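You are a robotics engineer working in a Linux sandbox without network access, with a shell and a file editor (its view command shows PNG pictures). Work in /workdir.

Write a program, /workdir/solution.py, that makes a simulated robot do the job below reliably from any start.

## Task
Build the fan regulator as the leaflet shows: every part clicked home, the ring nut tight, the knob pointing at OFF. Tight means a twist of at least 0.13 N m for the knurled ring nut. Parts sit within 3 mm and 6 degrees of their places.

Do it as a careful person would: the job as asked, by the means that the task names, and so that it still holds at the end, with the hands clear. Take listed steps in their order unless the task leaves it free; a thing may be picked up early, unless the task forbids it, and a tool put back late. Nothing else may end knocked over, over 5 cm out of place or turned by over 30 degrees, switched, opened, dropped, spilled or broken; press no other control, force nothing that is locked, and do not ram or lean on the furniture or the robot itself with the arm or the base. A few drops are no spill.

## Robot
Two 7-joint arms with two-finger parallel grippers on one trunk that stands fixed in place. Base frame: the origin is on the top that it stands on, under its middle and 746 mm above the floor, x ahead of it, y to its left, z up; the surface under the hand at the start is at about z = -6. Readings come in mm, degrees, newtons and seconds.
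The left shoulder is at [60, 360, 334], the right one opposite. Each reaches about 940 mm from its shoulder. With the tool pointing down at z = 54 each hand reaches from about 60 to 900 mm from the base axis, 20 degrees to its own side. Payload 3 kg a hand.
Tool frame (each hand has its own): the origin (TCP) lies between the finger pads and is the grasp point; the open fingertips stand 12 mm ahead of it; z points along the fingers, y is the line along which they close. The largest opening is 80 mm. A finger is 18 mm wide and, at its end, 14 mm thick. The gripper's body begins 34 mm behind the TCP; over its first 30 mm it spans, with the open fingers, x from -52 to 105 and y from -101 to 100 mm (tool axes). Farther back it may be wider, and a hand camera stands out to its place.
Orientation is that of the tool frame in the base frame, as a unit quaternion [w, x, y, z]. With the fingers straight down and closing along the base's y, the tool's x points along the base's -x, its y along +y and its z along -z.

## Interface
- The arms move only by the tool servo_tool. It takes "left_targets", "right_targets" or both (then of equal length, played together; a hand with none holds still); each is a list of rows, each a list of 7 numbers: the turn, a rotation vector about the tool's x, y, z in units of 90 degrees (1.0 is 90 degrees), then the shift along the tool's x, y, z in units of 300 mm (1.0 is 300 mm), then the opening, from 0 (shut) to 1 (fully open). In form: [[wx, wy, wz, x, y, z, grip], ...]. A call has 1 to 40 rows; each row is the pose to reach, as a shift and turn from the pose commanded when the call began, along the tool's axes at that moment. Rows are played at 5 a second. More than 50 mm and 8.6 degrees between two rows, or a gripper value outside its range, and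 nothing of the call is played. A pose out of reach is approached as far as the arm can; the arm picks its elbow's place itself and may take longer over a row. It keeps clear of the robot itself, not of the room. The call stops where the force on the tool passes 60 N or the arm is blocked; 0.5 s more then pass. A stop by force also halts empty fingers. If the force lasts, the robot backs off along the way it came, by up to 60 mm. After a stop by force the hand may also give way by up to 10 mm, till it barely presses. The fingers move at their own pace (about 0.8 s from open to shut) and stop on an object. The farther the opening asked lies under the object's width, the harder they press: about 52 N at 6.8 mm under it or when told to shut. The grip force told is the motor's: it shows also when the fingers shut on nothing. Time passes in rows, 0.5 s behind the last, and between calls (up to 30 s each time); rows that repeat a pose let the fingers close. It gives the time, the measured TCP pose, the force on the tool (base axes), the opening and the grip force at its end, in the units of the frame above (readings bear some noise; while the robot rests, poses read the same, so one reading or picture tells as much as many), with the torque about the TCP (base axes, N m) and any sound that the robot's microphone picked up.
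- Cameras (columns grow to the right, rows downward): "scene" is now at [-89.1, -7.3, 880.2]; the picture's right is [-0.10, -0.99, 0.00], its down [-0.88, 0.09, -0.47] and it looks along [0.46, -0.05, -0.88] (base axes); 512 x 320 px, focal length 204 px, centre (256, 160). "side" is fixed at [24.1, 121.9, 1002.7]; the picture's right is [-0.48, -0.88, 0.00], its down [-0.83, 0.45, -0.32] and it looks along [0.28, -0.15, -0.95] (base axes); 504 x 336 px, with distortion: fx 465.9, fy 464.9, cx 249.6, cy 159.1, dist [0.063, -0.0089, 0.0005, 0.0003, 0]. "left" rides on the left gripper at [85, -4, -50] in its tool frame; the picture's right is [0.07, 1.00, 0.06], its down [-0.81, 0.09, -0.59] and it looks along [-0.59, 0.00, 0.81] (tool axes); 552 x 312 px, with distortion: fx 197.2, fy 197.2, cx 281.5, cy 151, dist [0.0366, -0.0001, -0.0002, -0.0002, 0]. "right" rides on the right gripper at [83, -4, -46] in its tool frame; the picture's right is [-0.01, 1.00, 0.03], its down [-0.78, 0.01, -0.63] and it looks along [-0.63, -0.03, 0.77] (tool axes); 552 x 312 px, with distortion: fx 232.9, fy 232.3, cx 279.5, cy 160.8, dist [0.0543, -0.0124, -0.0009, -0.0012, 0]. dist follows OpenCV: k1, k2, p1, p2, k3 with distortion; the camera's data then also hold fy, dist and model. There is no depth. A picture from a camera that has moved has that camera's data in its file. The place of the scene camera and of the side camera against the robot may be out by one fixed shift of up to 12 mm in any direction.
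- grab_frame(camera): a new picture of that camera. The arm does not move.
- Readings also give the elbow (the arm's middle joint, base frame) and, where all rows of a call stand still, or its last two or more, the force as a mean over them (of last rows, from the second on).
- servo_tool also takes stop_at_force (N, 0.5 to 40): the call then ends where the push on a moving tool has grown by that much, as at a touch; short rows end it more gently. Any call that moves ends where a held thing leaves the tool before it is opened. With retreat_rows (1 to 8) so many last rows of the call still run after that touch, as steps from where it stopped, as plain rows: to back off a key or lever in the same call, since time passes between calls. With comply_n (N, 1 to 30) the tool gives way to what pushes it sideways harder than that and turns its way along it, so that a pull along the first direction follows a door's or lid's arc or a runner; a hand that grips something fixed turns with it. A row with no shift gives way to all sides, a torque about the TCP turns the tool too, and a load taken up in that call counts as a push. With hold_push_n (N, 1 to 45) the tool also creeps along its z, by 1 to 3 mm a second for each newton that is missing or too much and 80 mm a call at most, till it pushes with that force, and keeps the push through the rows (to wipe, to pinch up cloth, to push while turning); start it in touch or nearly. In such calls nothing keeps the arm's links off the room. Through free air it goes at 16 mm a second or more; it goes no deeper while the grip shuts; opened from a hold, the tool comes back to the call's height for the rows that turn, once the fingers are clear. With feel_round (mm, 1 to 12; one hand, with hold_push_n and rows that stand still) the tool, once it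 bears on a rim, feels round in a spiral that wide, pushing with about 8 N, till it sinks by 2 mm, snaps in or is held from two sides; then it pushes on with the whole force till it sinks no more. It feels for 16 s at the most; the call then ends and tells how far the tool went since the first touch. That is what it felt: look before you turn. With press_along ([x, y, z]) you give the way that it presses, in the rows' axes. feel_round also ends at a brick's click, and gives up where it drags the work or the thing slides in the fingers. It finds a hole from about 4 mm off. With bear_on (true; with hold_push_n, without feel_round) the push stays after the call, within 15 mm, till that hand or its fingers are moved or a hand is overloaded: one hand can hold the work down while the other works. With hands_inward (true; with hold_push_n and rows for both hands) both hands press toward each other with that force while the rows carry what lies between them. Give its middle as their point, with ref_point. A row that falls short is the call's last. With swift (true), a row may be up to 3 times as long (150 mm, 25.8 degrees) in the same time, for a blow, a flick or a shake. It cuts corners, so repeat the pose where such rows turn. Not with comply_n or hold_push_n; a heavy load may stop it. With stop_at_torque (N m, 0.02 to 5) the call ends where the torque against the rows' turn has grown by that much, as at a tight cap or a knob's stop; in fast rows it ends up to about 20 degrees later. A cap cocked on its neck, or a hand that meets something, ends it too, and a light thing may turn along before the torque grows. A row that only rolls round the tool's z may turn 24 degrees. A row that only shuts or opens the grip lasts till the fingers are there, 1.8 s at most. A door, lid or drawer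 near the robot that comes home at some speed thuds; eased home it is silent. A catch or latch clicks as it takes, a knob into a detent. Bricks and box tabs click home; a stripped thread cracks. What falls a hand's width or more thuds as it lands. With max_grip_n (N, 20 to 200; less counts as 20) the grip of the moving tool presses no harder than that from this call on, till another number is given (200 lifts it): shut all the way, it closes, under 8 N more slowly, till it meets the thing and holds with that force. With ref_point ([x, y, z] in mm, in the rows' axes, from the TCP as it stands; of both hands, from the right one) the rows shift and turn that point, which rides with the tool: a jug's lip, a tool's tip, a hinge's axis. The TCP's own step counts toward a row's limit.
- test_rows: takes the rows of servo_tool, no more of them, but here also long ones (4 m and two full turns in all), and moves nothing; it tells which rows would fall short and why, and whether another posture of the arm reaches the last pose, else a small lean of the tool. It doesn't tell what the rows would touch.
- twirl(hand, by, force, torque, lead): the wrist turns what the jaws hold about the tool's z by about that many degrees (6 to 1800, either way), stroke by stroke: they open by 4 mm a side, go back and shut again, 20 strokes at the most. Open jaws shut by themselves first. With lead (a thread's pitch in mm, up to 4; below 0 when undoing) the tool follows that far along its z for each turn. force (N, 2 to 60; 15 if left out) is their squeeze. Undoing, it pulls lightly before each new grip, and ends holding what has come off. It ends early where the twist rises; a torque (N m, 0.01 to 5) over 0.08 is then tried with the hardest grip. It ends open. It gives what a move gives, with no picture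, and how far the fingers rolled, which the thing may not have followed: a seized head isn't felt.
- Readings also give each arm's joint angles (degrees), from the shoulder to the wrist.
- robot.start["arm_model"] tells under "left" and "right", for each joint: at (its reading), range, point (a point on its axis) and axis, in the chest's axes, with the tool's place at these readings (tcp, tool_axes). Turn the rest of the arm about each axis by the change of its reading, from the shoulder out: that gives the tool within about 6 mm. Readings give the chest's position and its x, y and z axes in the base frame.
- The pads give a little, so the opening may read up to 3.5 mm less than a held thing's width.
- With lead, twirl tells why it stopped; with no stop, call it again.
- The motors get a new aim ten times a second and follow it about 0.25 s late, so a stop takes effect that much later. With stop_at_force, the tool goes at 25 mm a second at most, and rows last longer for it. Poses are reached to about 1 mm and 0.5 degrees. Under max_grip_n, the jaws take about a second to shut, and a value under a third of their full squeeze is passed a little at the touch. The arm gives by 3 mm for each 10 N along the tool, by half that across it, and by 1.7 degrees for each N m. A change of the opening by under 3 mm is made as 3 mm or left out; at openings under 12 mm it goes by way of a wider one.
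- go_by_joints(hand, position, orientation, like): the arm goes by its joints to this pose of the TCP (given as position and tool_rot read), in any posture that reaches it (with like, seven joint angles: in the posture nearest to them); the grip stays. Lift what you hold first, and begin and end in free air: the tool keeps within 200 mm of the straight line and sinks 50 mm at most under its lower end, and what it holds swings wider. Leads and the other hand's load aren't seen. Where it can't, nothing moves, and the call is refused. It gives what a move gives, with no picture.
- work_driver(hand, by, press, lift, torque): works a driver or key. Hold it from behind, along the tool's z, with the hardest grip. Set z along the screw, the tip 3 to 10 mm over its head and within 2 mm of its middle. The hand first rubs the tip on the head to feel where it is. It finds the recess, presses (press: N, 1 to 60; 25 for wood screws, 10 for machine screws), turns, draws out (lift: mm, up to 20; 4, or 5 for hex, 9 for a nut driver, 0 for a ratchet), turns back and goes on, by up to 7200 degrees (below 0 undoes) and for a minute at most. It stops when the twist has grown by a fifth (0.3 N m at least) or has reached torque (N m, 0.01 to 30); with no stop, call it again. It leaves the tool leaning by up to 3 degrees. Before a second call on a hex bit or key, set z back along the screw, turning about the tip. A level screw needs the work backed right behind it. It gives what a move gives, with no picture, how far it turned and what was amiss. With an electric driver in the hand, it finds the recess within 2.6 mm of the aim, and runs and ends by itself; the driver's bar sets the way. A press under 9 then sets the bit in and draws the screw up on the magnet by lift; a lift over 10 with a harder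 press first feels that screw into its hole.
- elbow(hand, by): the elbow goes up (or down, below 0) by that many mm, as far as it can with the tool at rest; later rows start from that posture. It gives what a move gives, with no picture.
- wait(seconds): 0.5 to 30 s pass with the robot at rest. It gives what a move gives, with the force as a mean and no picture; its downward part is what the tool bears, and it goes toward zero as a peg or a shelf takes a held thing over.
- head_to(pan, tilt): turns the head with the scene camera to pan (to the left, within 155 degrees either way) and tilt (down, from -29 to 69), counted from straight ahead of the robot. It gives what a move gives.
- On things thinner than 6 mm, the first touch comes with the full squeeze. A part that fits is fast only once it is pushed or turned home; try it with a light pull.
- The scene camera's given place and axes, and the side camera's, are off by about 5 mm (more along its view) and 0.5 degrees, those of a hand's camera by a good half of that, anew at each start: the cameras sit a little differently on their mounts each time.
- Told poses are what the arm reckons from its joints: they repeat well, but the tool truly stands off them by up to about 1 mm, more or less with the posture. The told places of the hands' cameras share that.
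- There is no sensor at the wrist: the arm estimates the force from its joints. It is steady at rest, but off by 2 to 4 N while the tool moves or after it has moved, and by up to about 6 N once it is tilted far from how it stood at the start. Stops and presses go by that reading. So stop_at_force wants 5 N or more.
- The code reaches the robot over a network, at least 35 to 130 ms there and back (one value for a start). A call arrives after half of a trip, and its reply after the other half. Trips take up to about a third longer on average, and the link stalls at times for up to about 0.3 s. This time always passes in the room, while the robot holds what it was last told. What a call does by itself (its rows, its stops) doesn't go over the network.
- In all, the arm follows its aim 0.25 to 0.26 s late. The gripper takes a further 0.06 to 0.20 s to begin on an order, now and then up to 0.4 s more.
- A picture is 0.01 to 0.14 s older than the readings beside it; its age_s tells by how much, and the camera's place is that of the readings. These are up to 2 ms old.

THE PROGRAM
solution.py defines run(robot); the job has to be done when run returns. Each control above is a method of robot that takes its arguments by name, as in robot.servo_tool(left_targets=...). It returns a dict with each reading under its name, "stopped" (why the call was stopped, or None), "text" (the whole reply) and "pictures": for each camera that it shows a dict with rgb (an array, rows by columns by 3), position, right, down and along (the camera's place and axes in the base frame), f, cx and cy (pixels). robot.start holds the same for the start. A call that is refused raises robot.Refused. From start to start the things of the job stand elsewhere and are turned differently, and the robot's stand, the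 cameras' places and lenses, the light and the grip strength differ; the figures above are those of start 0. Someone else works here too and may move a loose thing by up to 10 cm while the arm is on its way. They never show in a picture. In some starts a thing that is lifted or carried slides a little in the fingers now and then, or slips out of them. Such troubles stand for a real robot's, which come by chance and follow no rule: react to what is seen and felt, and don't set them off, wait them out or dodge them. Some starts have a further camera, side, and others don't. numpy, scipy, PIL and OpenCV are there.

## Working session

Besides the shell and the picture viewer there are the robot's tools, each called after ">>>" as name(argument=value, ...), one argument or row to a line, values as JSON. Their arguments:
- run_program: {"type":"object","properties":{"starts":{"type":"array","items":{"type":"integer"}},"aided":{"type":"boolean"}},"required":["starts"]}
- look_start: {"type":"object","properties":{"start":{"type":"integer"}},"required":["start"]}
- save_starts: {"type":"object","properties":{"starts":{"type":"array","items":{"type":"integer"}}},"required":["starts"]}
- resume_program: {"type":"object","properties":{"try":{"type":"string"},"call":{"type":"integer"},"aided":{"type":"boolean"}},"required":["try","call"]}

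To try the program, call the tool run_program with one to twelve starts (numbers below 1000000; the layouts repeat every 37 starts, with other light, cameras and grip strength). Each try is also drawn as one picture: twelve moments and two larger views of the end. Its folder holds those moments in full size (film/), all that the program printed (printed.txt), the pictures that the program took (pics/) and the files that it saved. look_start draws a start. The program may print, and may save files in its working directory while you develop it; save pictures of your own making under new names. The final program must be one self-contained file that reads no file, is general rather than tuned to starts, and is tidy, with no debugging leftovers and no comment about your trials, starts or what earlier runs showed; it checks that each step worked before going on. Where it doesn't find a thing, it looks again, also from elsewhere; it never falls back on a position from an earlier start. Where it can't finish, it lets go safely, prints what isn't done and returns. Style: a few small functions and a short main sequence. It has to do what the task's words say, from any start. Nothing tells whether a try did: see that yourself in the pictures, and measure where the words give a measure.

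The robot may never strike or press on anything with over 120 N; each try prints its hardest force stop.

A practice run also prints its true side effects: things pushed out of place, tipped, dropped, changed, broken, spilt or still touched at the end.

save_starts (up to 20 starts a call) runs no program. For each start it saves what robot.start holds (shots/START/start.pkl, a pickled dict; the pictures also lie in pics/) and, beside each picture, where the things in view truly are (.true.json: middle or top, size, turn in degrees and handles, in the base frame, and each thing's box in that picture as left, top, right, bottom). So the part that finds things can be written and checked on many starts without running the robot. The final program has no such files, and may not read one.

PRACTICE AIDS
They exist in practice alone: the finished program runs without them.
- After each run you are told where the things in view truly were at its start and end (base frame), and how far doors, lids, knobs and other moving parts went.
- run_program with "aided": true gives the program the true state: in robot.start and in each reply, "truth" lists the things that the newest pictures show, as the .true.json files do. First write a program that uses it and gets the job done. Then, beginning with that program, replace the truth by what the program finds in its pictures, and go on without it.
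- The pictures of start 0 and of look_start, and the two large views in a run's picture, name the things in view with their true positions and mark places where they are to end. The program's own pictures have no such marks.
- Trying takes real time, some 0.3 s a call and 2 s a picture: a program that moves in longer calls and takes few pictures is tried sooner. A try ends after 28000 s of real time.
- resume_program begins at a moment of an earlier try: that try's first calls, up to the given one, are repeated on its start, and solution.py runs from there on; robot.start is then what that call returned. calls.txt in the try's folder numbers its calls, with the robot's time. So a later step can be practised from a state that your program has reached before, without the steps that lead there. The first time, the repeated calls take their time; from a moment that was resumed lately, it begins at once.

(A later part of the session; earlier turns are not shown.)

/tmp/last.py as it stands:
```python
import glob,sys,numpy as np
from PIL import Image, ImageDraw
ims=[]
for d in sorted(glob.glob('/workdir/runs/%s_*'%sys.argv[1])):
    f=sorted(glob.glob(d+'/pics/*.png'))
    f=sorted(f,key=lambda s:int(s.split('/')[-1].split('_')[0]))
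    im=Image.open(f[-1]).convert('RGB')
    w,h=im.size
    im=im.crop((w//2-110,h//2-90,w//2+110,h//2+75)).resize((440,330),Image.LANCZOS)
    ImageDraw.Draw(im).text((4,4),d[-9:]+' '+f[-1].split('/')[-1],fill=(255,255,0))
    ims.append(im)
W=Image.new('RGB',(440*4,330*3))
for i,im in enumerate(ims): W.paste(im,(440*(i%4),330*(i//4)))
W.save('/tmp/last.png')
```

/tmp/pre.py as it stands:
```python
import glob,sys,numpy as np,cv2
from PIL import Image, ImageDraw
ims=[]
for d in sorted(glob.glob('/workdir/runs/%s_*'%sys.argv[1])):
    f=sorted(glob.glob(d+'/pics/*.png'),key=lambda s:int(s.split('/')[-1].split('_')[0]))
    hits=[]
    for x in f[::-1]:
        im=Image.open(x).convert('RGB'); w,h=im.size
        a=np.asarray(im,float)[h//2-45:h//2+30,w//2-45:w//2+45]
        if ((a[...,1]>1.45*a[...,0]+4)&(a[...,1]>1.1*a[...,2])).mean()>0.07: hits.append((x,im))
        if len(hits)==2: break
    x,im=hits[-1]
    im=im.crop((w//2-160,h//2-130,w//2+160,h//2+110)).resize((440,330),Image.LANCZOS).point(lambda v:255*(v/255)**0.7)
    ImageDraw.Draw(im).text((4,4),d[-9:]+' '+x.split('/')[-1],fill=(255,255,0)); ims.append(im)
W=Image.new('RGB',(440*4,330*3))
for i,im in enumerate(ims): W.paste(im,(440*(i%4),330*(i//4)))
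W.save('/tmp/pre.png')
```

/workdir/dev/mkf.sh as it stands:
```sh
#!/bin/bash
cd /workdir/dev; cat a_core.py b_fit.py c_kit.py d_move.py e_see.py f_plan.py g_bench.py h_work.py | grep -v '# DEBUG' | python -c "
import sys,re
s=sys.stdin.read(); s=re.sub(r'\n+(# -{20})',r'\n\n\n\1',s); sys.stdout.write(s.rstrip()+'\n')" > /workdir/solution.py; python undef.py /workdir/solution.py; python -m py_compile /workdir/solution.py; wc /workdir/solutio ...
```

```bash
cd /workdir/dev && ./mkf.sh; awk 'length>120' ../solution.py; python3 /tmp/unused.py ../solution.py; wc ../solution.py; diff old/final79.py ../solution.py; ls ../runs | tail -5
```

```text
 1754 10759 84450 /workdir/solution.py
long fit 32
 1754 10759 84450 ../solution.py
1155a1156,1161
> def catches_another(bench, part, grasp):
>     """Whether another part lies between the open jaws too."""
>     between = box_points([-9, -grasp.opening / 2, 0], [9, grasp.opening / 2, 12], 4)
>     return not is_clear(apply(grasp.pose, between), bench.lying(part), 0)
> 
> 
1158a1165
>     caught_before = any(catches_another(bench, part, move.grasp) for move in bench.tried[-1:])
1165c1172
<         if cost < least:
---
>         if cost < least and not (caught_before and catches_another(bench, part, grasp)):
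079_start3031
079_start3032
079_start3033
079_start3034
079_start3035
```

>>> run_program(
  starts=[3062,3049,3036,3037,3038,3039,3040,3041,3042,3043,3044,3045],
)

```text
start 3062: the program ran to its end; ended at 1796 s after 1033 calls; force stops 0; side effects: none; picture: runs/081_start3062/film.png
truly, at the start (base frame, mm): dial plate middle [430.0, -102.0, 23.0], turned 178.0 degrees; circuit board middle [378.0, 373.0, 24.0], turned -87.0 degrees; rotary switch middle [294.0, -12.0, 22.0], turned -2.0 degrees; large capacitor middle [193.0, 193.0, 4.0], turned 102.0 degrees; medium capacitor middle [302.0, 191.0, 15.0], turned -168.0 degrees; small capacitor middle [412.0, 203.0, 14.0], turned 120.0 degrees; ceramic resistor middle [207.0, 1.0, 3.0], turned 112.0 degrees; terminal block middle [219.0, 42.0, 8.0], turned -176.0 degrees; regulator cover middle [396.0, 0.0, 27.0], turned -1.0 degrees; knurled ring nut middle [220.0, -131.0, 2.0], turned 144.0 degrees; regulator knob middle [255.0, 60.0, 19.0], turned 6.0 degrees; fan regulator leaflet middle [585.0, 171.0, 131.0], turned -83.0 degrees; regulator base middle [354.0, 166.0, 20.0], turned -85.0 degrees; regulator kit board middle [344.0, 165.0, 10.0], turned -85.0 degrees
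truly, at the end (base frame, mm): dial plate middle [354.0, 166.0, 50.0], turned -87.0 degrees; circuit board middle [354.0, 166.0, 25.0], turned -86.0 degrees; rotary switch middle [354.0, 166.0, 48.0], turned -86.0 degrees; large capacitor middle [352.0, 192.0, 33.0], turned -86.0 degrees; medium capacitor middle [351.0, 210.0, 32.0], turned -86.0 degrees; small capacitor middle [356.0, 143.0, 31.0], turned 94.0 degrees; ceramic resistor middle [357.0, 131.0, 31.0], turned -86.0 degrees; terminal block middle [358.0, 118.0, 31.0], turned -85.0 degrees; regulator cover middle [354.0, 166.0, 34.0], turned -86.0 degrees; knurled ring nut middle [354.0, 166.0, 56.0], turned -85.0 degrees; regulator knob middle [354.0, 166.0, 70.0], turned -85.0 degrees
Looking again: the medium capacitor is not where it seemed to be.
Looking again: the part can't be carried there.

start 3049: the program ran to its end; ended at 1876 s after 1101 calls; force stops 0; side effects: none; picture: runs/081_start3049/film.png
truly, at the start (base frame, mm): dial plate middle [358.0, -283.0, 18.0], turned 4.0 degrees; circuit board middle [435.0, 181.0, 19.0], turned -88.0 degrees; rotary switch middle [414.0, 331.0, 5.0], turned 31.0 degrees; large capacitor middle [419.0, 277.0, 10.0], turned 139.0 degrees; medium capacitor middle [476.0, -64.0, 4.0], turned -21.0 degrees; small capacitor middle [502.0, 31.0, -3.0], turned -4.0 degrees; ceramic resistor middle [284.0, 43.0, 9.0], turned -153.0 degrees; terminal block middle [263.0, -104.0, 10.0], turned 135.0 degrees; regulator cover middle [341.0, -163.0, 21.0], turned 38.0 degrees; knurled ring nut middle [184.0, -350.0, -3.0], turned -6.0 degrees; regulator knob middle [231.0, -116.0, 13.0], turned 81.0 degrees; fan regulator leaflet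 middle [622.0, -44.0, 126.0], turned -102.0 degrees; yellow link lead middle [260.0, -534.0, -4.0]; yellow link plug middle [191.0, -491.0, -1.0], turned 45.0 degrees; regulator base middle [364.0, -14.0, 14.0], turned -101.0 degrees
truly, at the end (base frame, mm): dial plate middle [365.0, -15.0, 43.0], turned -101.0 degrees; circuit board middle [365.0, -15.0, 19.0], turned -101.0 degrees; rotary switch middle [365.0, -15.0, 42.0], turned 79.0 degrees; large capacitor middle [369.0, 10.0, 27.0], turned 79.0 degrees; medium capacitor middle [372.0, 26.0, 26.0], turned -101.0 degrees; small capacitor middle [360.0, -37.0, 25.0], turned -101.0 degrees; ceramic resistor middle [358.0, -49.0, 26.0], turned -101.0 degrees; terminal block middle [356.0, -61.0, 26.0], turned -101.0 degrees; regulator cover middle [365.0, -15.0, 29.0], turned -101.0 degrees; knurled ring nut middle [365.0, -15.0, 49.0], turned 8.0 degrees; regulator knob middle [365.0, -15.0, 63.0], turned -103.0 degrees
Looking again: the large capacitor is not where it seemed to be.

start 3036: the program ran to its end; ended at 1521 s after 887 calls; force stops 0; side effects: none; picture: runs/081_start3036/film.png
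truly, at the start (base frame, mm): dial plate middle [401.0, -207.0, 21.0], turned -174.0 degrees; circuit board middle [368.0, 279.0, 22.0], turned -85.0 degrees; rotary switch middle [303.0, 334.0, 20.0], turned 99.0 degrees; large capacitor middle [265.0, 148.0, 13.0], turned 51.0 degrees; medium capacitor middle [234.0, -181.0, 12.0], turned -172.0 degrees; small capacitor middle [462.0, 282.0, 0.0], turned -47.0 degrees; ceramic resistor middle [474.0, -160.0, 0.0], turned 179.0 degrees; terminal block middle [358.0, 182.0, 12.0], turned 67.0 degrees; regulator cover middle [349.0, -91.0, 24.0], turned -75.0 degrees; knurled ring nut middle [250.0, -262.0, 11.0], turned -122.0 degrees; regulator knob middle [254.0, 43.0, 16.0], turned 130.0 degrees; fan regulator leaflet middle [600.0, 127.0, 128.0], turned -90.0 degrees; yellow link lead middle [281.0, -473.0, -2.0]
truly, at the end (base frame, mm): dial plate middle [341.0, 69.0, 47.0], turned -88.0 degrees; circuit board middle [341.0, 69.0, 22.0], turned -89.0 degrees; rotary switch middle [341.0, 69.0, 46.0], turned -89.0 degrees; large capacitor middle [340.0, 96.0, 30.0], turned 92.0 degrees; medium capacitor middle [340.0, 113.0, 29.0], turned -89.0 degrees; small capacitor middle [342.0, 46.0, 29.0], turned 91.0 degrees; ceramic resistor middle [342.0, 34.0, 29.0], turned 91.0 degrees; terminal block middle [342.0, 21.0, 29.0], turned -88.0 degrees; regulator cover middle [341.0, 69.0, 32.0], turned -89.0 degrees; knurled ring nut middle [341.0, 69.0, 53.0], turned 152.0 degrees; regulator knob middle [341.0, 69.0, 67.0], turned -89.0 degrees

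start 3037: the program ran to its end; ended at 1697 s after 938 calls; force stops 0; side effects: none; picture: runs/081_start3037/film.png
truly, at the start (base frame, mm): dial plate middle [369.0, -245.0, 20.0], turned 9.0 degrees; circuit board middle [407.0, 241.0, 21.0], turned -96.0 degrees; rotary switch middle [268.0, 202.0, 19.0], turned -10.0 degrees; large capacitor middle [245.0, 367.0, 8.0], turned 174.0 degrees; medium capacitor middle [499.0, 209.0, 0.0], turned 5.0 degrees; small capacitor middle [350.0, 276.0, 10.0], turned 64.0 degrees; ceramic resistor middle [413.0, -288.0, 11.0], turned 89.0 degrees; terminal block middle [196.0, 24.0, 0.0], turned 25.0 degrees; regulator cover middle [446.0, -89.0, 23.0], turned -77.0 degrees; knurled ring nut middle [221.0, -271.0, 10.0], turned -21.0 degrees; regulator knob middle [191.0, -128.0, 9.0], turned 103.0 degrees; fan regulator leaflet middle [615.0, 12.0, 127.0], turned -97.0 degrees; regulator base middle [352.0, 38.0, 16.0], turned -96.0 degrees; regulator kit board middle [342.0, 39.0, 7.0], turned -96.0 degrees; yellow link plug middle [230.0, -469.0, 0.0], turned 34.0 degrees
truly, at the end (base frame, mm): dial plate middle [353.0, 38.0, 46.0], turned -96.0 degrees; circuit board middle [352.0, 38.0, 21.0], turned -96.0 degrees; rotary switch middle [352.0, 38.0, 45.0], turned 83.0 degrees; large capacitor middle [355.0, 64.0, 30.0], turned 83.0 degrees; medium capacitor middle [357.0, 81.0, 29.0], turned -97.0 degrees; small capacitor middle [349.0, 14.0, 28.0], turned 84.0 degrees; ceramic resistor middle [348.0, 2.0, 28.0], turned 84.0 degrees; terminal block middle [347.0, -11.0, 28.0], turned -97.0 degrees; regulator cover middle [352.0, 38.0, 31.0], turned -97.0 degrees; knurled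 ring nut middle [352.0, 38.0, 52.0], turned 64.0 degrees; regulator knob middle [352.0, 38.0, 67.0], turned -97.0 degrees

start 3038: the program ran to its end; ended at 2110 s after 1245 calls; force stops 0; side effects: none; picture: runs/081_start3038/film.png
truly, at the start (base frame, mm): dial plate middle [330.0, -228.0, 18.0], turned 159.0 degrees; circuit board middle [411.0, 231.0, 19.0], turned 98.0 degrees; rotary switch middle [272.0, 229.0, 17.0], turned 121.0 degrees; large capacitor middle [379.0, 344.0, 11.0], turned -56.0 degrees; medium capacitor middle [325.0, 236.0, 10.0], turned -47.0 degrees; small capacitor middle [275.0, 63.0, 9.0], turned -19.0 degrees; ceramic resistor middle [145.0, -118.0, -2.0], turned -152.0 degrees; terminal block middle [197.0, 104.0, 1.0], turned 142.0 degrees; regulator cover middle [355.0, -124.0, 21.0], turned 66.0 degrees; knurled ring nut middle [177.0, -321.0, -3.0], turned 21.0 degrees; regulator knob middle [182.0, 3.0, 2.0], turned -88.0 degrees; fan regulator leaflet middle [567.0, -41.0, 126.0], turned -98.0 degrees
truly, at the end (base frame, mm): dial plate middle [335.0, 41.0, 43.0], turned -100.0 degrees; circuit board middle [334.0, 41.0, 19.0], turned -101.0 degrees; rotary switch middle [334.0, 41.0, 42.0], turned -101.0 degrees; large capacitor middle [339.0, 65.0, 27.0], turned -102.0 degrees; medium capacitor middle [343.0, 82.0, 26.0], turned 79.0 degrees; small capacitor middle [330.0, 18.0, 25.0], turned -103.0 degrees; ceramic resistor middle [328.0, 7.0, 26.0], turned -101.0 degrees; terminal block middle [325.0, -5.0, 26.0], turned 79.0 degrees; regulator cover middle [334.0, 41.0, 29.0], turned -101.0 degrees; knurled ring nut middle [334.0, 41.0, 49.0], turned 132.0 degrees; regulator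 knob middle [334.0, 41.0, 63.0], turned -104.0 degrees
Looking again: the part did not come up with the hand.
Looking again: the part can't be carried there.

start 3039: the program ran to its end; ended at 1624 s after 937 calls; force stops 0; side effects: none; picture: runs/081_start3039/film.png
truly, at the start (base frame, mm): dial plate middle [361.0, -286.0, 20.0], turned 155.0 degrees; circuit board middle [424.0, 197.0, 20.0], turned 53.0 degrees; rotary switch middle [390.0, 297.0, 19.0], turned -36.0 degrees; large capacitor middle [457.0, 287.0, 12.0], turned 127.0 degrees; medium capacitor middle [286.0, 34.0, 11.0], turned 106.0 degrees; small capacitor middle [473.0, 73.0, 10.0], turned 63.0 degrees; ceramic resistor middle [338.0, -334.0, 10.0], turned -121.0 degrees; terminal block middle [435.0, -10.0, 11.0], turned -134.0 degrees; regulator cover middle [368.0, -146.0, 23.0], turned 4.0 degrees; knurled ring nut middle [243.0, -227.0, 9.0], turned -22.0 degrees; regulator knob middle [184.0, -81.0, 3.0], turned -75.0 degrees; fan regulator leaflet middle [594.0, -31.0, 126.0], turned -95.0 degrees
truly, at the end (base frame, mm): dial plate middle [359.0, -4.0, 46.0], turned -97.0 degrees; circuit board middle [358.0, -4.0, 21.0], turned -99.0 degrees; rotary switch middle [358.0, -4.0, 45.0], turned 81.0 degrees; large capacitor middle [363.0, 22.0, 29.0], turned 81.0 degrees; medium capacitor middle [365.0, 39.0, 28.0], turned 81.0 degrees; small capacitor middle [355.0, -28.0, 27.0], turned -99.0 degrees; ceramic resistor middle [353.0, -40.0, 28.0], turned 81.0 degrees; terminal block middle [351.0, -53.0, 28.0], turned -99.0 degrees; regulator cover middle [358.0, -4.0, 31.0], turned -99.0 degrees; knurled ring nut middle [358.0, -4.0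, 52.0], turned 1.0 degrees; regulator knob middle [358.0, -4.0, 67.0], turned -99.0 degrees

start 3040: the program ran to its end; ended at 1759 s after 1026 calls; force stops 0; side effects: none; picture: runs/081_start3040/film.png
truly, at the start (base frame, mm): dial plate middle [362.0, -90.0, 19.0], turned -165.0 degrees; circuit board middle [347.0, 386.0, 20.0], turned -72.0 degrees; rotary switch middle [238.0, 340.0, 18.0], turned 46.0 degrees; large capacitor middle [351.0, 501.0, 11.0], turned 39.0 degrees; medium capacitor middle [373.0, 270.0, 10.0], turned 173.0 degrees; small capacitor middle [378.0, 303.0, 9.0], turned -112.0 degrees; ceramic resistor middle [192.0, 11.0, 10.0], turned 173.0 degrees; terminal block middle [156.0, 167.0, -1.0], turned 53.0 degrees; regulator cover middle [361.0, 60.0, 22.0], turned 4.0 degrees; knurled ring nut middle [178.0, -98.0, 3.0], turned -88.0 degrees; regulator knob middle [149.0, 36.0, 3.0], turned 165.0 degrees; fan regulator leaflet middle [557.0, 176.0, 127.0], turned -91.0 degrees; regulator base middle [309.0, 181.0, 15.0], turned -89.0 degrees
truly, at the end (base frame, mm): dial plate middle [310.0, 185.0, 44.0], turned -89.0 degrees; circuit board middle [311.0, 184.0, 20.0], turned -89.0 degrees; rotary switch middle [311.0, 184.0, 43.0], turned -89.0 degrees; large capacitor middle [310.0, 210.0, 28.0], turned -89.0 degrees; medium capacitor middle [310.0, 227.0, 27.0], turned -89.0 degrees; small capacitor middle [311.0, 162.0, 26.0], turned 91.0 degrees; ceramic resistor middle [311.0, 150.0, 26.0], turned -89.0 degrees; terminal block middle [312.0, 137.0, 26.0], turned -89.0 degrees; regulator cover middle [311.0, 184.0, 29.0], turned -89.0 degrees; knurled ring nut middle [311.0, 184.0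, 50.0], turned 95.0 degrees; regulator knob middle [311.0, 184.0, 63.0], turned -90.0 degrees
Looking again: the part slipped out.

start 3041: the program ran to its end; ended at 1959 s after 1168 calls; force stops 3, the hardest at 63 N; side effects: none; picture: runs/081_start3041/film.png
truly, at the start (base frame, mm): dial plate middle [400.0, -202.0, 20.0], turned 156.0 degrees; circuit board middle [426.0, 257.0, 21.0], turned -88.0 degrees; rotary switch middle [298.0, 304.0, 19.0], turned -173.0 degrees; large capacitor middle [295.0, 362.0, 12.0], turned -15.0 degrees; medium capacitor middle [350.0, 202.0, 11.0], turned -107.0 degrees; small capacitor middle [253.0, 89.0, 10.0], turned 178.0 degrees; ceramic resistor middle [272.0, 27.0, 11.0], turned 8.0 degrees; terminal block middle [335.0, 157.0, 11.0], turned -174.0 degrees; regulator cover middle [455.0, -52.0, 23.0], turned -56.0 degrees; knurled ring nut middle [227.0, -261.0, 6.0], turned -18.0 degrees; regulator knob middle [238.0, -152.0, 15.0], turned 0.0 degrees; fan regulator leaflet middle [610.0, 2.0, 128.0], turned -92.0 degrees; regulator base middle [371.0, 60.0, 16.0], turned -94.0 degrees; regulator kit board middle [362.0, 61.0, 7.0], turned -94.0 degrees
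truly, at the end (base frame, mm): dial plate middle [373.0, 60.0, 45.0], turned -94.0 degrees; circuit board middle [372.0, 60.0, 21.0], turned -94.0 degrees; rotary switch middle [372.0, 60.0, 44.0], turned 86.0 degrees; large capacitor middle [374.0, 85.0, 29.0], turned 86.0 degrees; medium capacitor middle [375.0, 102.0, 28.0], turned -94.0 degrees; small capacitor middle [371.0, 38.0, 27.0], turned 87.0 degrees; ceramic resistor middle [370.0, 26.0, 27.0], turned 87.0 degrees; terminal block middle [369.0, 14.0, 27.0], turned 87.0 degrees; regulator cover middle [372.0, 60.0, 30.0], turned -94.0 degrees; knurled ring nut middle [372.0, 60.0, 51.0], turned -36.0 degrees; regulator knob middle [372.0, 60.0, 64.0], turned -95.0 degrees
Looking again: the large capacitor is not where it seemed to be.

start 3042: the program ran to its end; ended at 1658 s after 967 calls; force stops 0; side effects: none; picture: runs/081_start3042/film.png
truly, at the start (base frame, mm): dial plate middle [316.0, -251.0, 16.0], turned -165.0 degrees; circuit board middle [409.0, 209.0, 17.0], turned 108.0 degrees; rotary switch middle [261.0, 28.0, 15.0], turned 114.0 degrees; large capacitor middle [256.0, 98.0, 8.0], turned 105.0 degrees; medium capacitor middle [361.0, 103.0, 7.0], turned -163.0 degrees; small capacitor middle [252.0, -249.0, 6.0], turned 41.0 degrees; ceramic resistor middle [188.0, 93.0, -5.0], turned -85.0 degrees; terminal block middle [451.0, 140.0, 7.0], turned 4.0 degrees; regulator cover middle [338.0, -134.0, 19.0], turned -165.0 degrees; knurled ring nut middle [107.0, -251.0, -6.0], turned -89.0 degrees; regulator knob middle [151.0, -17.0, -1.0], turned 71.0 degrees; fan regulator leaflet middle [573.0, -46.0, 123.0], turned -106.0 degrees
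truly, at the end (base frame, mm): dial plate middle [329.0, 22.0, 42.0], turned -102.0 degrees; circuit board middle [330.0, 22.0, 17.0], turned -103.0 degrees; rotary switch middle [330.0, 22.0, 40.0], turned -103.0 degrees; large capacitor middle [335.0, 48.0, 25.0], turned -103.0 degrees; medium capacitor middle [339.0, 64.0, 24.0], turned 78.0 degrees; small capacitor middle [325.0, 0.0, 23.0], turned 77.0 degrees; ceramic resistor middle [322.0, -12.0, 23.0], turned -102.0 degrees; terminal block middle [319.0, -24.0, 23.0], turned 78.0 degrees; regulator cover middle [330.0, 22.0, 26.0], turned -102.0 degrees; knurled ring nut middle [330.0, 22.0, 47.0], turned 172.0 degrees; regulator knob middle [330.0, 22.0, 61.0], turned -101.0 degrees

start 3043: the program ran to its end; ended at 1621 s after 920 calls; force stops 0; side effects: none; picture: runs/081_start3043/film.png
truly, at the start (base frame, mm): dial plate middle [388.0, -193.0, 20.0], turned -148.0 degrees; circuit board middle [413.0, 289.0, 21.0], turned 93.0 degrees; rotary switch middle [280.0, 339.0, 19.0], turned -106.0 degrees; large capacitor middle [436.0, 375.0, 12.0], turned -75.0 degrees; medium capacitor middle [291.0, -230.0, 11.0], turned -105.0 degrees; small capacitor middle [371.0, 206.0, 10.0], turned 142.0 degrees; ceramic resistor middle [359.0, -273.0, -1.0], turned 145.0 degrees; terminal block middle [304.0, 228.0, 11.0], turned 118.0 degrees; regulator cover middle [434.0, -42.0, 23.0], turned -92.0 degrees; knurled ring nut middle [252.0, -175.0, 10.0], turned 173.0 degrees; regulator knob middle [255.0, 36.0, 15.0], turned 41.0 degrees; fan regulator leaflet middle [582.0, 28.0, 127.0], turned -94.0 degrees; regulator base middle [361.0, 89.0, 16.0], turned -94.0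 degrees; regulator kit board middle [351.0, 90.0, 6.0], turned -94.0 degrees; yellow link lead middle [224.0, -459.0, -3.0]
truly, at the end (base frame, mm): dial plate middle [362.0, 89.0, 46.0], turned -93.0 degrees; circuit board middle [362.0, 88.0, 21.0], turned -94.0 degrees; rotary switch middle [362.0, 88.0, 44.0], turned 86.0 degrees; large capacitor middle [363.0, 114.0, 29.0], turned -94.0 degrees; medium capacitor middle [365.0, 132.0, 28.0], turned 86.0 degrees; small capacitor middle [360.0, 65.0, 27.0], turned 87.0 degrees; ceramic resistor middle [359.0, 53.0, 27.0], turned -94.0 degrees; terminal block middle [359.0, 40.0, 27.0], turned 86.0 degrees; regulator cover middle [362.0, 88.0, 31.0], turned -94.0 degrees; knurled ring nut middle [362.0, 88.0, 52.0], turned 41.0 degrees; regulator knob middle [362.0, 88.0, 66.0], turned -92.0 degrees

start 3044: the program ran to its end; ended at 1666 s after 958 calls; force stops 0; side effects: none; picture: runs/081_start3044/film.png
truly, at the start (base frame, mm): dial plate middle [413.0, -269.0, 19.0], turned 18.0 degrees; circuit board middle [353.0, 221.0, 20.0], turned -96.0 degrees; rotary switch middle [269.0, 294.0, 18.0], turned -19.0 degrees; large capacitor middle [273.0, 255.0, 12.0], turned -153.0 degrees; medium capacitor middle [267.0, -2.0, 11.0], turned 116.0 degrees; small capacitor middle [217.0, -1.0, 10.0], turned -138.0 degrees; ceramic resistor middle [180.0, -91.0, -2.0], turned -38.0 degrees; terminal block middle [380.0, 119.0, 11.0], turned 173.0 degrees; regulator cover middle [345.0, -139.0, 23.0], turned 104.0 degrees; knurled ring nut middle [200.0, -295.0, -3.0], turned 130.0 degrees; regulator knob middle [199.0, -175.0, 3.0], turned -9.0 degrees; fan regulator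 leaflet middle [564.0, 84.0, 126.0], turned -83.0 degrees; regulator base middle [332.0, 5.0, 16.0], turned -84.0 degrees; regulator kit board middle [322.0, 5.0, 6.0], turned -84.0 degrees; yellow link plug middle [304.0, -471.0, -1.0], turned 59.0 degrees; yellow link lead middle [367.0, -549.0, -4.0]
truly, at the end (base frame, mm): dial plate middle [331.0, 5.0, 46.0], turned -85.0 degrees; circuit board middle [331.0, 6.0, 21.0], turned -84.0 degrees; rotary switch middle [331.0, 6.0, 45.0], turned 96.0 degrees; large capacitor middle [328.0, 32.0, 29.0], turned 96.0 degrees; medium capacitor middle [327.0, 50.0, 28.0], turned -84.0 degrees; small capacitor middle [334.0, -18.0, 27.0], turned 96.0 degrees; ceramic resistor middle [335.0, -30.0, 28.0], turned -84.0 degrees; terminal block middle [336.0, -43.0, 28.0], turned -85.0 degrees; regulator cover middle [331.0, 6.0, 31.0], turned -84.0 degrees; knurled ring nut middle [331.0, 6.0, 52.0], turned -105.0 degrees; regulator knob middle [331.0, 6.0, 67.0], turned -84.0 degrees

start 3045: the program ran to its end; ended at 1924 s after 1118 calls; force stops 2, the hardest at 60 N; side effects: none; picture: runs/081_start3045/film.png
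truly, at the start (base frame, mm): dial plate middle [363.0, -270.0, 23.0], turned 167.0 degrees; circuit board middle [414.0, 219.0, 24.0], turned 72.0 degrees; rotary switch middle [429.0, 316.0, 22.0], turned -64.0 degrees; large capacitor middle [267.0, -1.0, 15.0], turned -88.0 degrees; medium capacitor middle [318.0, 197.0, 14.0], turned -100.0 degrees; small capacitor middle [276.0, -290.0, 14.0], turned 31.0 degrees; ceramic resistor middle [437.0, -303.0, 2.0], turned -104.0 degrees; terminal block middle [441.0, 12.0, 14.0], turned -56.0 degrees; regulator cover middle [361.0, -135.0, 27.0], turned -86.0 degrees; knurled ring nut middle [190.0, -234.0, 13.0], turned -44.0 degrees; regulator knob middle [226.0, -115.0, 18.0], turned -152.0 degrees; fan regulator leaflet middle [590.0, -24.0, 130.0], turned -100.0 degrees
truly, at the end (base frame, mm): dial plate middle [348.0, 14.0, 50.0], turned -100.0 degrees; circuit board middle [348.0, 15.0, 24.0], turned -98.0 degrees; rotary switch middle [348.0, 15.0, 49.0], turned -98.0 degrees; large capacitor middle [352.0, 41.0, 33.0], turned 82.0 degrees; medium capacitor middle [354.0, 59.0, 32.0], turned 83.0 degrees; small capacitor middle [345.0, -9.0, 31.0], turned -96.0 degrees; ceramic resistor middle [343.0, -21.0, 31.0], turned -98.0 degrees; terminal block middle [342.0, -34.0, 31.0], turned 82.0 degrees; regulator cover middle [348.0, 15.0, 35.0], turned -98.0 degrees; knurled ring nut middle [348.0, 15.0, 56.0], turned 156.0 degrees; regulator knob middle [348.0, 15.0, 70.0], turned -95.0 degrees
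Looking again: the large capacitor is not where it seemed to be.
Looking again: the large capacitor is not where it seemed to be.
A part popped loose and clicked home again.
```

```bash
cd /workdir && export OMP_NUM_THREADS=1; python3 /tmp/last.py 081; python3 /tmp/pre.py 081; for d in runs/081_*; do echo "== $d"; cat $d/printed.txt; done; cp solution.py dev/old/final81.py
```

```text
== runs/081_start3036
== runs/081_start3037
== runs/081_start3038
Looking again: the part did not come up with the hand.
Looking again: the part can't be carried there.
== runs/081_start3039
== runs/081_start3040
Looking again: the part slipped out.
== runs/081_start3041
Looking again: the large capacitor is not where it seemed to be.
== runs/081_start3042
== runs/081_start3043
== runs/081_start3044
== runs/081_start3045
Looking again: the large capacitor is not where it seemed to be.
Looking again: the large capacitor is not where it seemed to be.
A part popped loose and clicked home again.
== runs/081_start3049
Looking again: the large capacitor is not where it seemed to be.
== runs/081_start3062
Looking again: the medium capacitor is not where it seemed to be.
Looking again: the part can't be carried there.
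```

View /tmp/last.png

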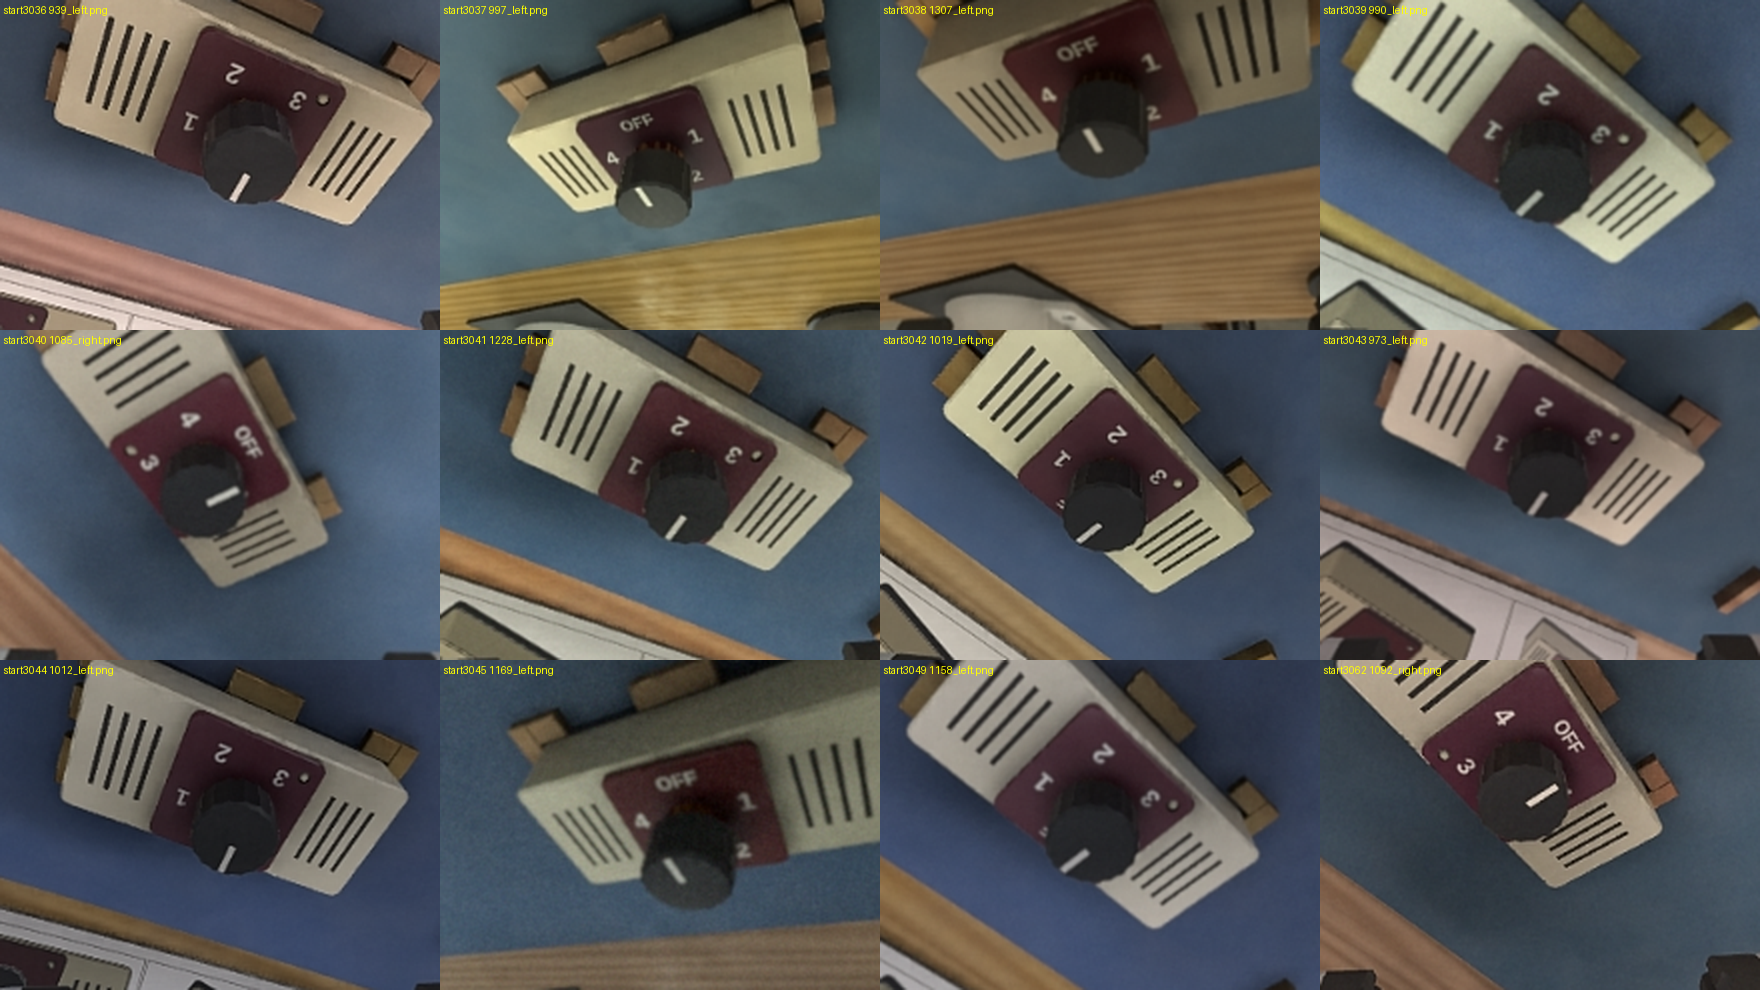

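```bash
cd /workdir/runs; ls 081_start3041 | head; head -c 600 081_start3041/calls.txt; for s in 3041 3045; do echo "== $s"; grep -n -i "force on\|passed\|60 N\|blocked" 081_start$s/calls.txt | cut -c1-260 | head -20; done; for d in 081_*; do echo "== $d"; grep -n "twirl" $d/calls.txt | cut -c1-260 | tail -3; done
```

```text
calls.txt
film
film.png
pics
printed.txt
solution.py
1 1.2 s servo_tool
2 1.2 s test_rows
3 5.2 s servo_tool
4 6.1 s servo_tool
5 6.2 s test_rows
6 10.1 s servo_tool
7 10.2 s test_rows
8 14.3 s servo_tool
9 14.3 s grab_frame
10 14.4 s test_rows
11 16.1 s servo_tool
12 16.2 s grab_frame
13 16.2 s test_rows
14 18.8 s servo_tool
15 18.8 s grab_frame
16 18.9 s test_rows
17 20.8 s servo_tool
18 20.8 s grab_frame
19 20.9 s test_rows
20 25.9 s servo_tool
21 26.9 s wait
22 27.6 s servo_tool
23 28.4 s servo_tool
24 29.1 s servo_tool
25 29.8 s servo_tool
26 29.9 s test_rows
27 34.0 s servo_tool
28 34.1 s grab_frame
29 34.1 s test_rows
30 35.9 s servo_tool== 3041
== 3045
== 081_start3036
832:832 1421.5 s twirl
836:836 1435.7 s twirl
== 081_start3037
836:836 1528.0 s twirl
841:841 1543.4 s twirl
== 081_start3038
1171:1171 1975.3 s twirl
1182:1182 2013.5 s twirl
1190:1190 2032.9 s twirl
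== 081_start3039
878:878 1525.2 s twirl
883:883 1541.8 s twirl
== 081_start3040
954:954 1611.5 s twirl
964:964 1644.8 s twirl
969:969 1660.2 s twirl
== 081_start3041
1071:1071 1795.7 s twirl
1080:1080 1828.7 s twirl
1088:1088 1846.7 s twirl
== 081_start3042
905:905 1551.8 s twirl
909:909 1567.9 s twirl
== 081_start3043
844:844 1473.6 s twirl
853:853 1511.7 s twirl
857:857 1530.8 s twirl
== 081_start3044
871:871 1504.4 s twirl
885:885 1548.1 s twirl
893:893 1571.7 s twirl
== 081_start3045
1028:1028 1785.3 s twirl
1033:1033 1800.4 s twirl
== 081_start3049
1016:1016 1728.4 s twirl
1032:1032 1769.3 s twirl
1038:1038 1785.6 s twirl
== 081_start3062
883:883 1535.5 s twirl
897:897 1575.4 s twirl
902:902 1596.0 s twirl
```

```bash
cd /workdir; sed -n '/^def screw_nut\|^def fit_nut\|^def tighten/,/^def run/p' solution.py | head -220; sed -n '/^def run/,$p' solution.py; grep -n "open(\|pickle\|truth\|imwrite\|\.save" solution.py
```

```text
def run(robot):
    bench = Bench(robot)
    try:
        build(bench)
    except Failed as failure:
        print(f"Stopped: {failure}. Not fitted:", ", ".join(part.name for part in PARTS if part not in bench.fitted))
    with contextlib.suppress(Failed):
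        park(bench, bench.active)
```

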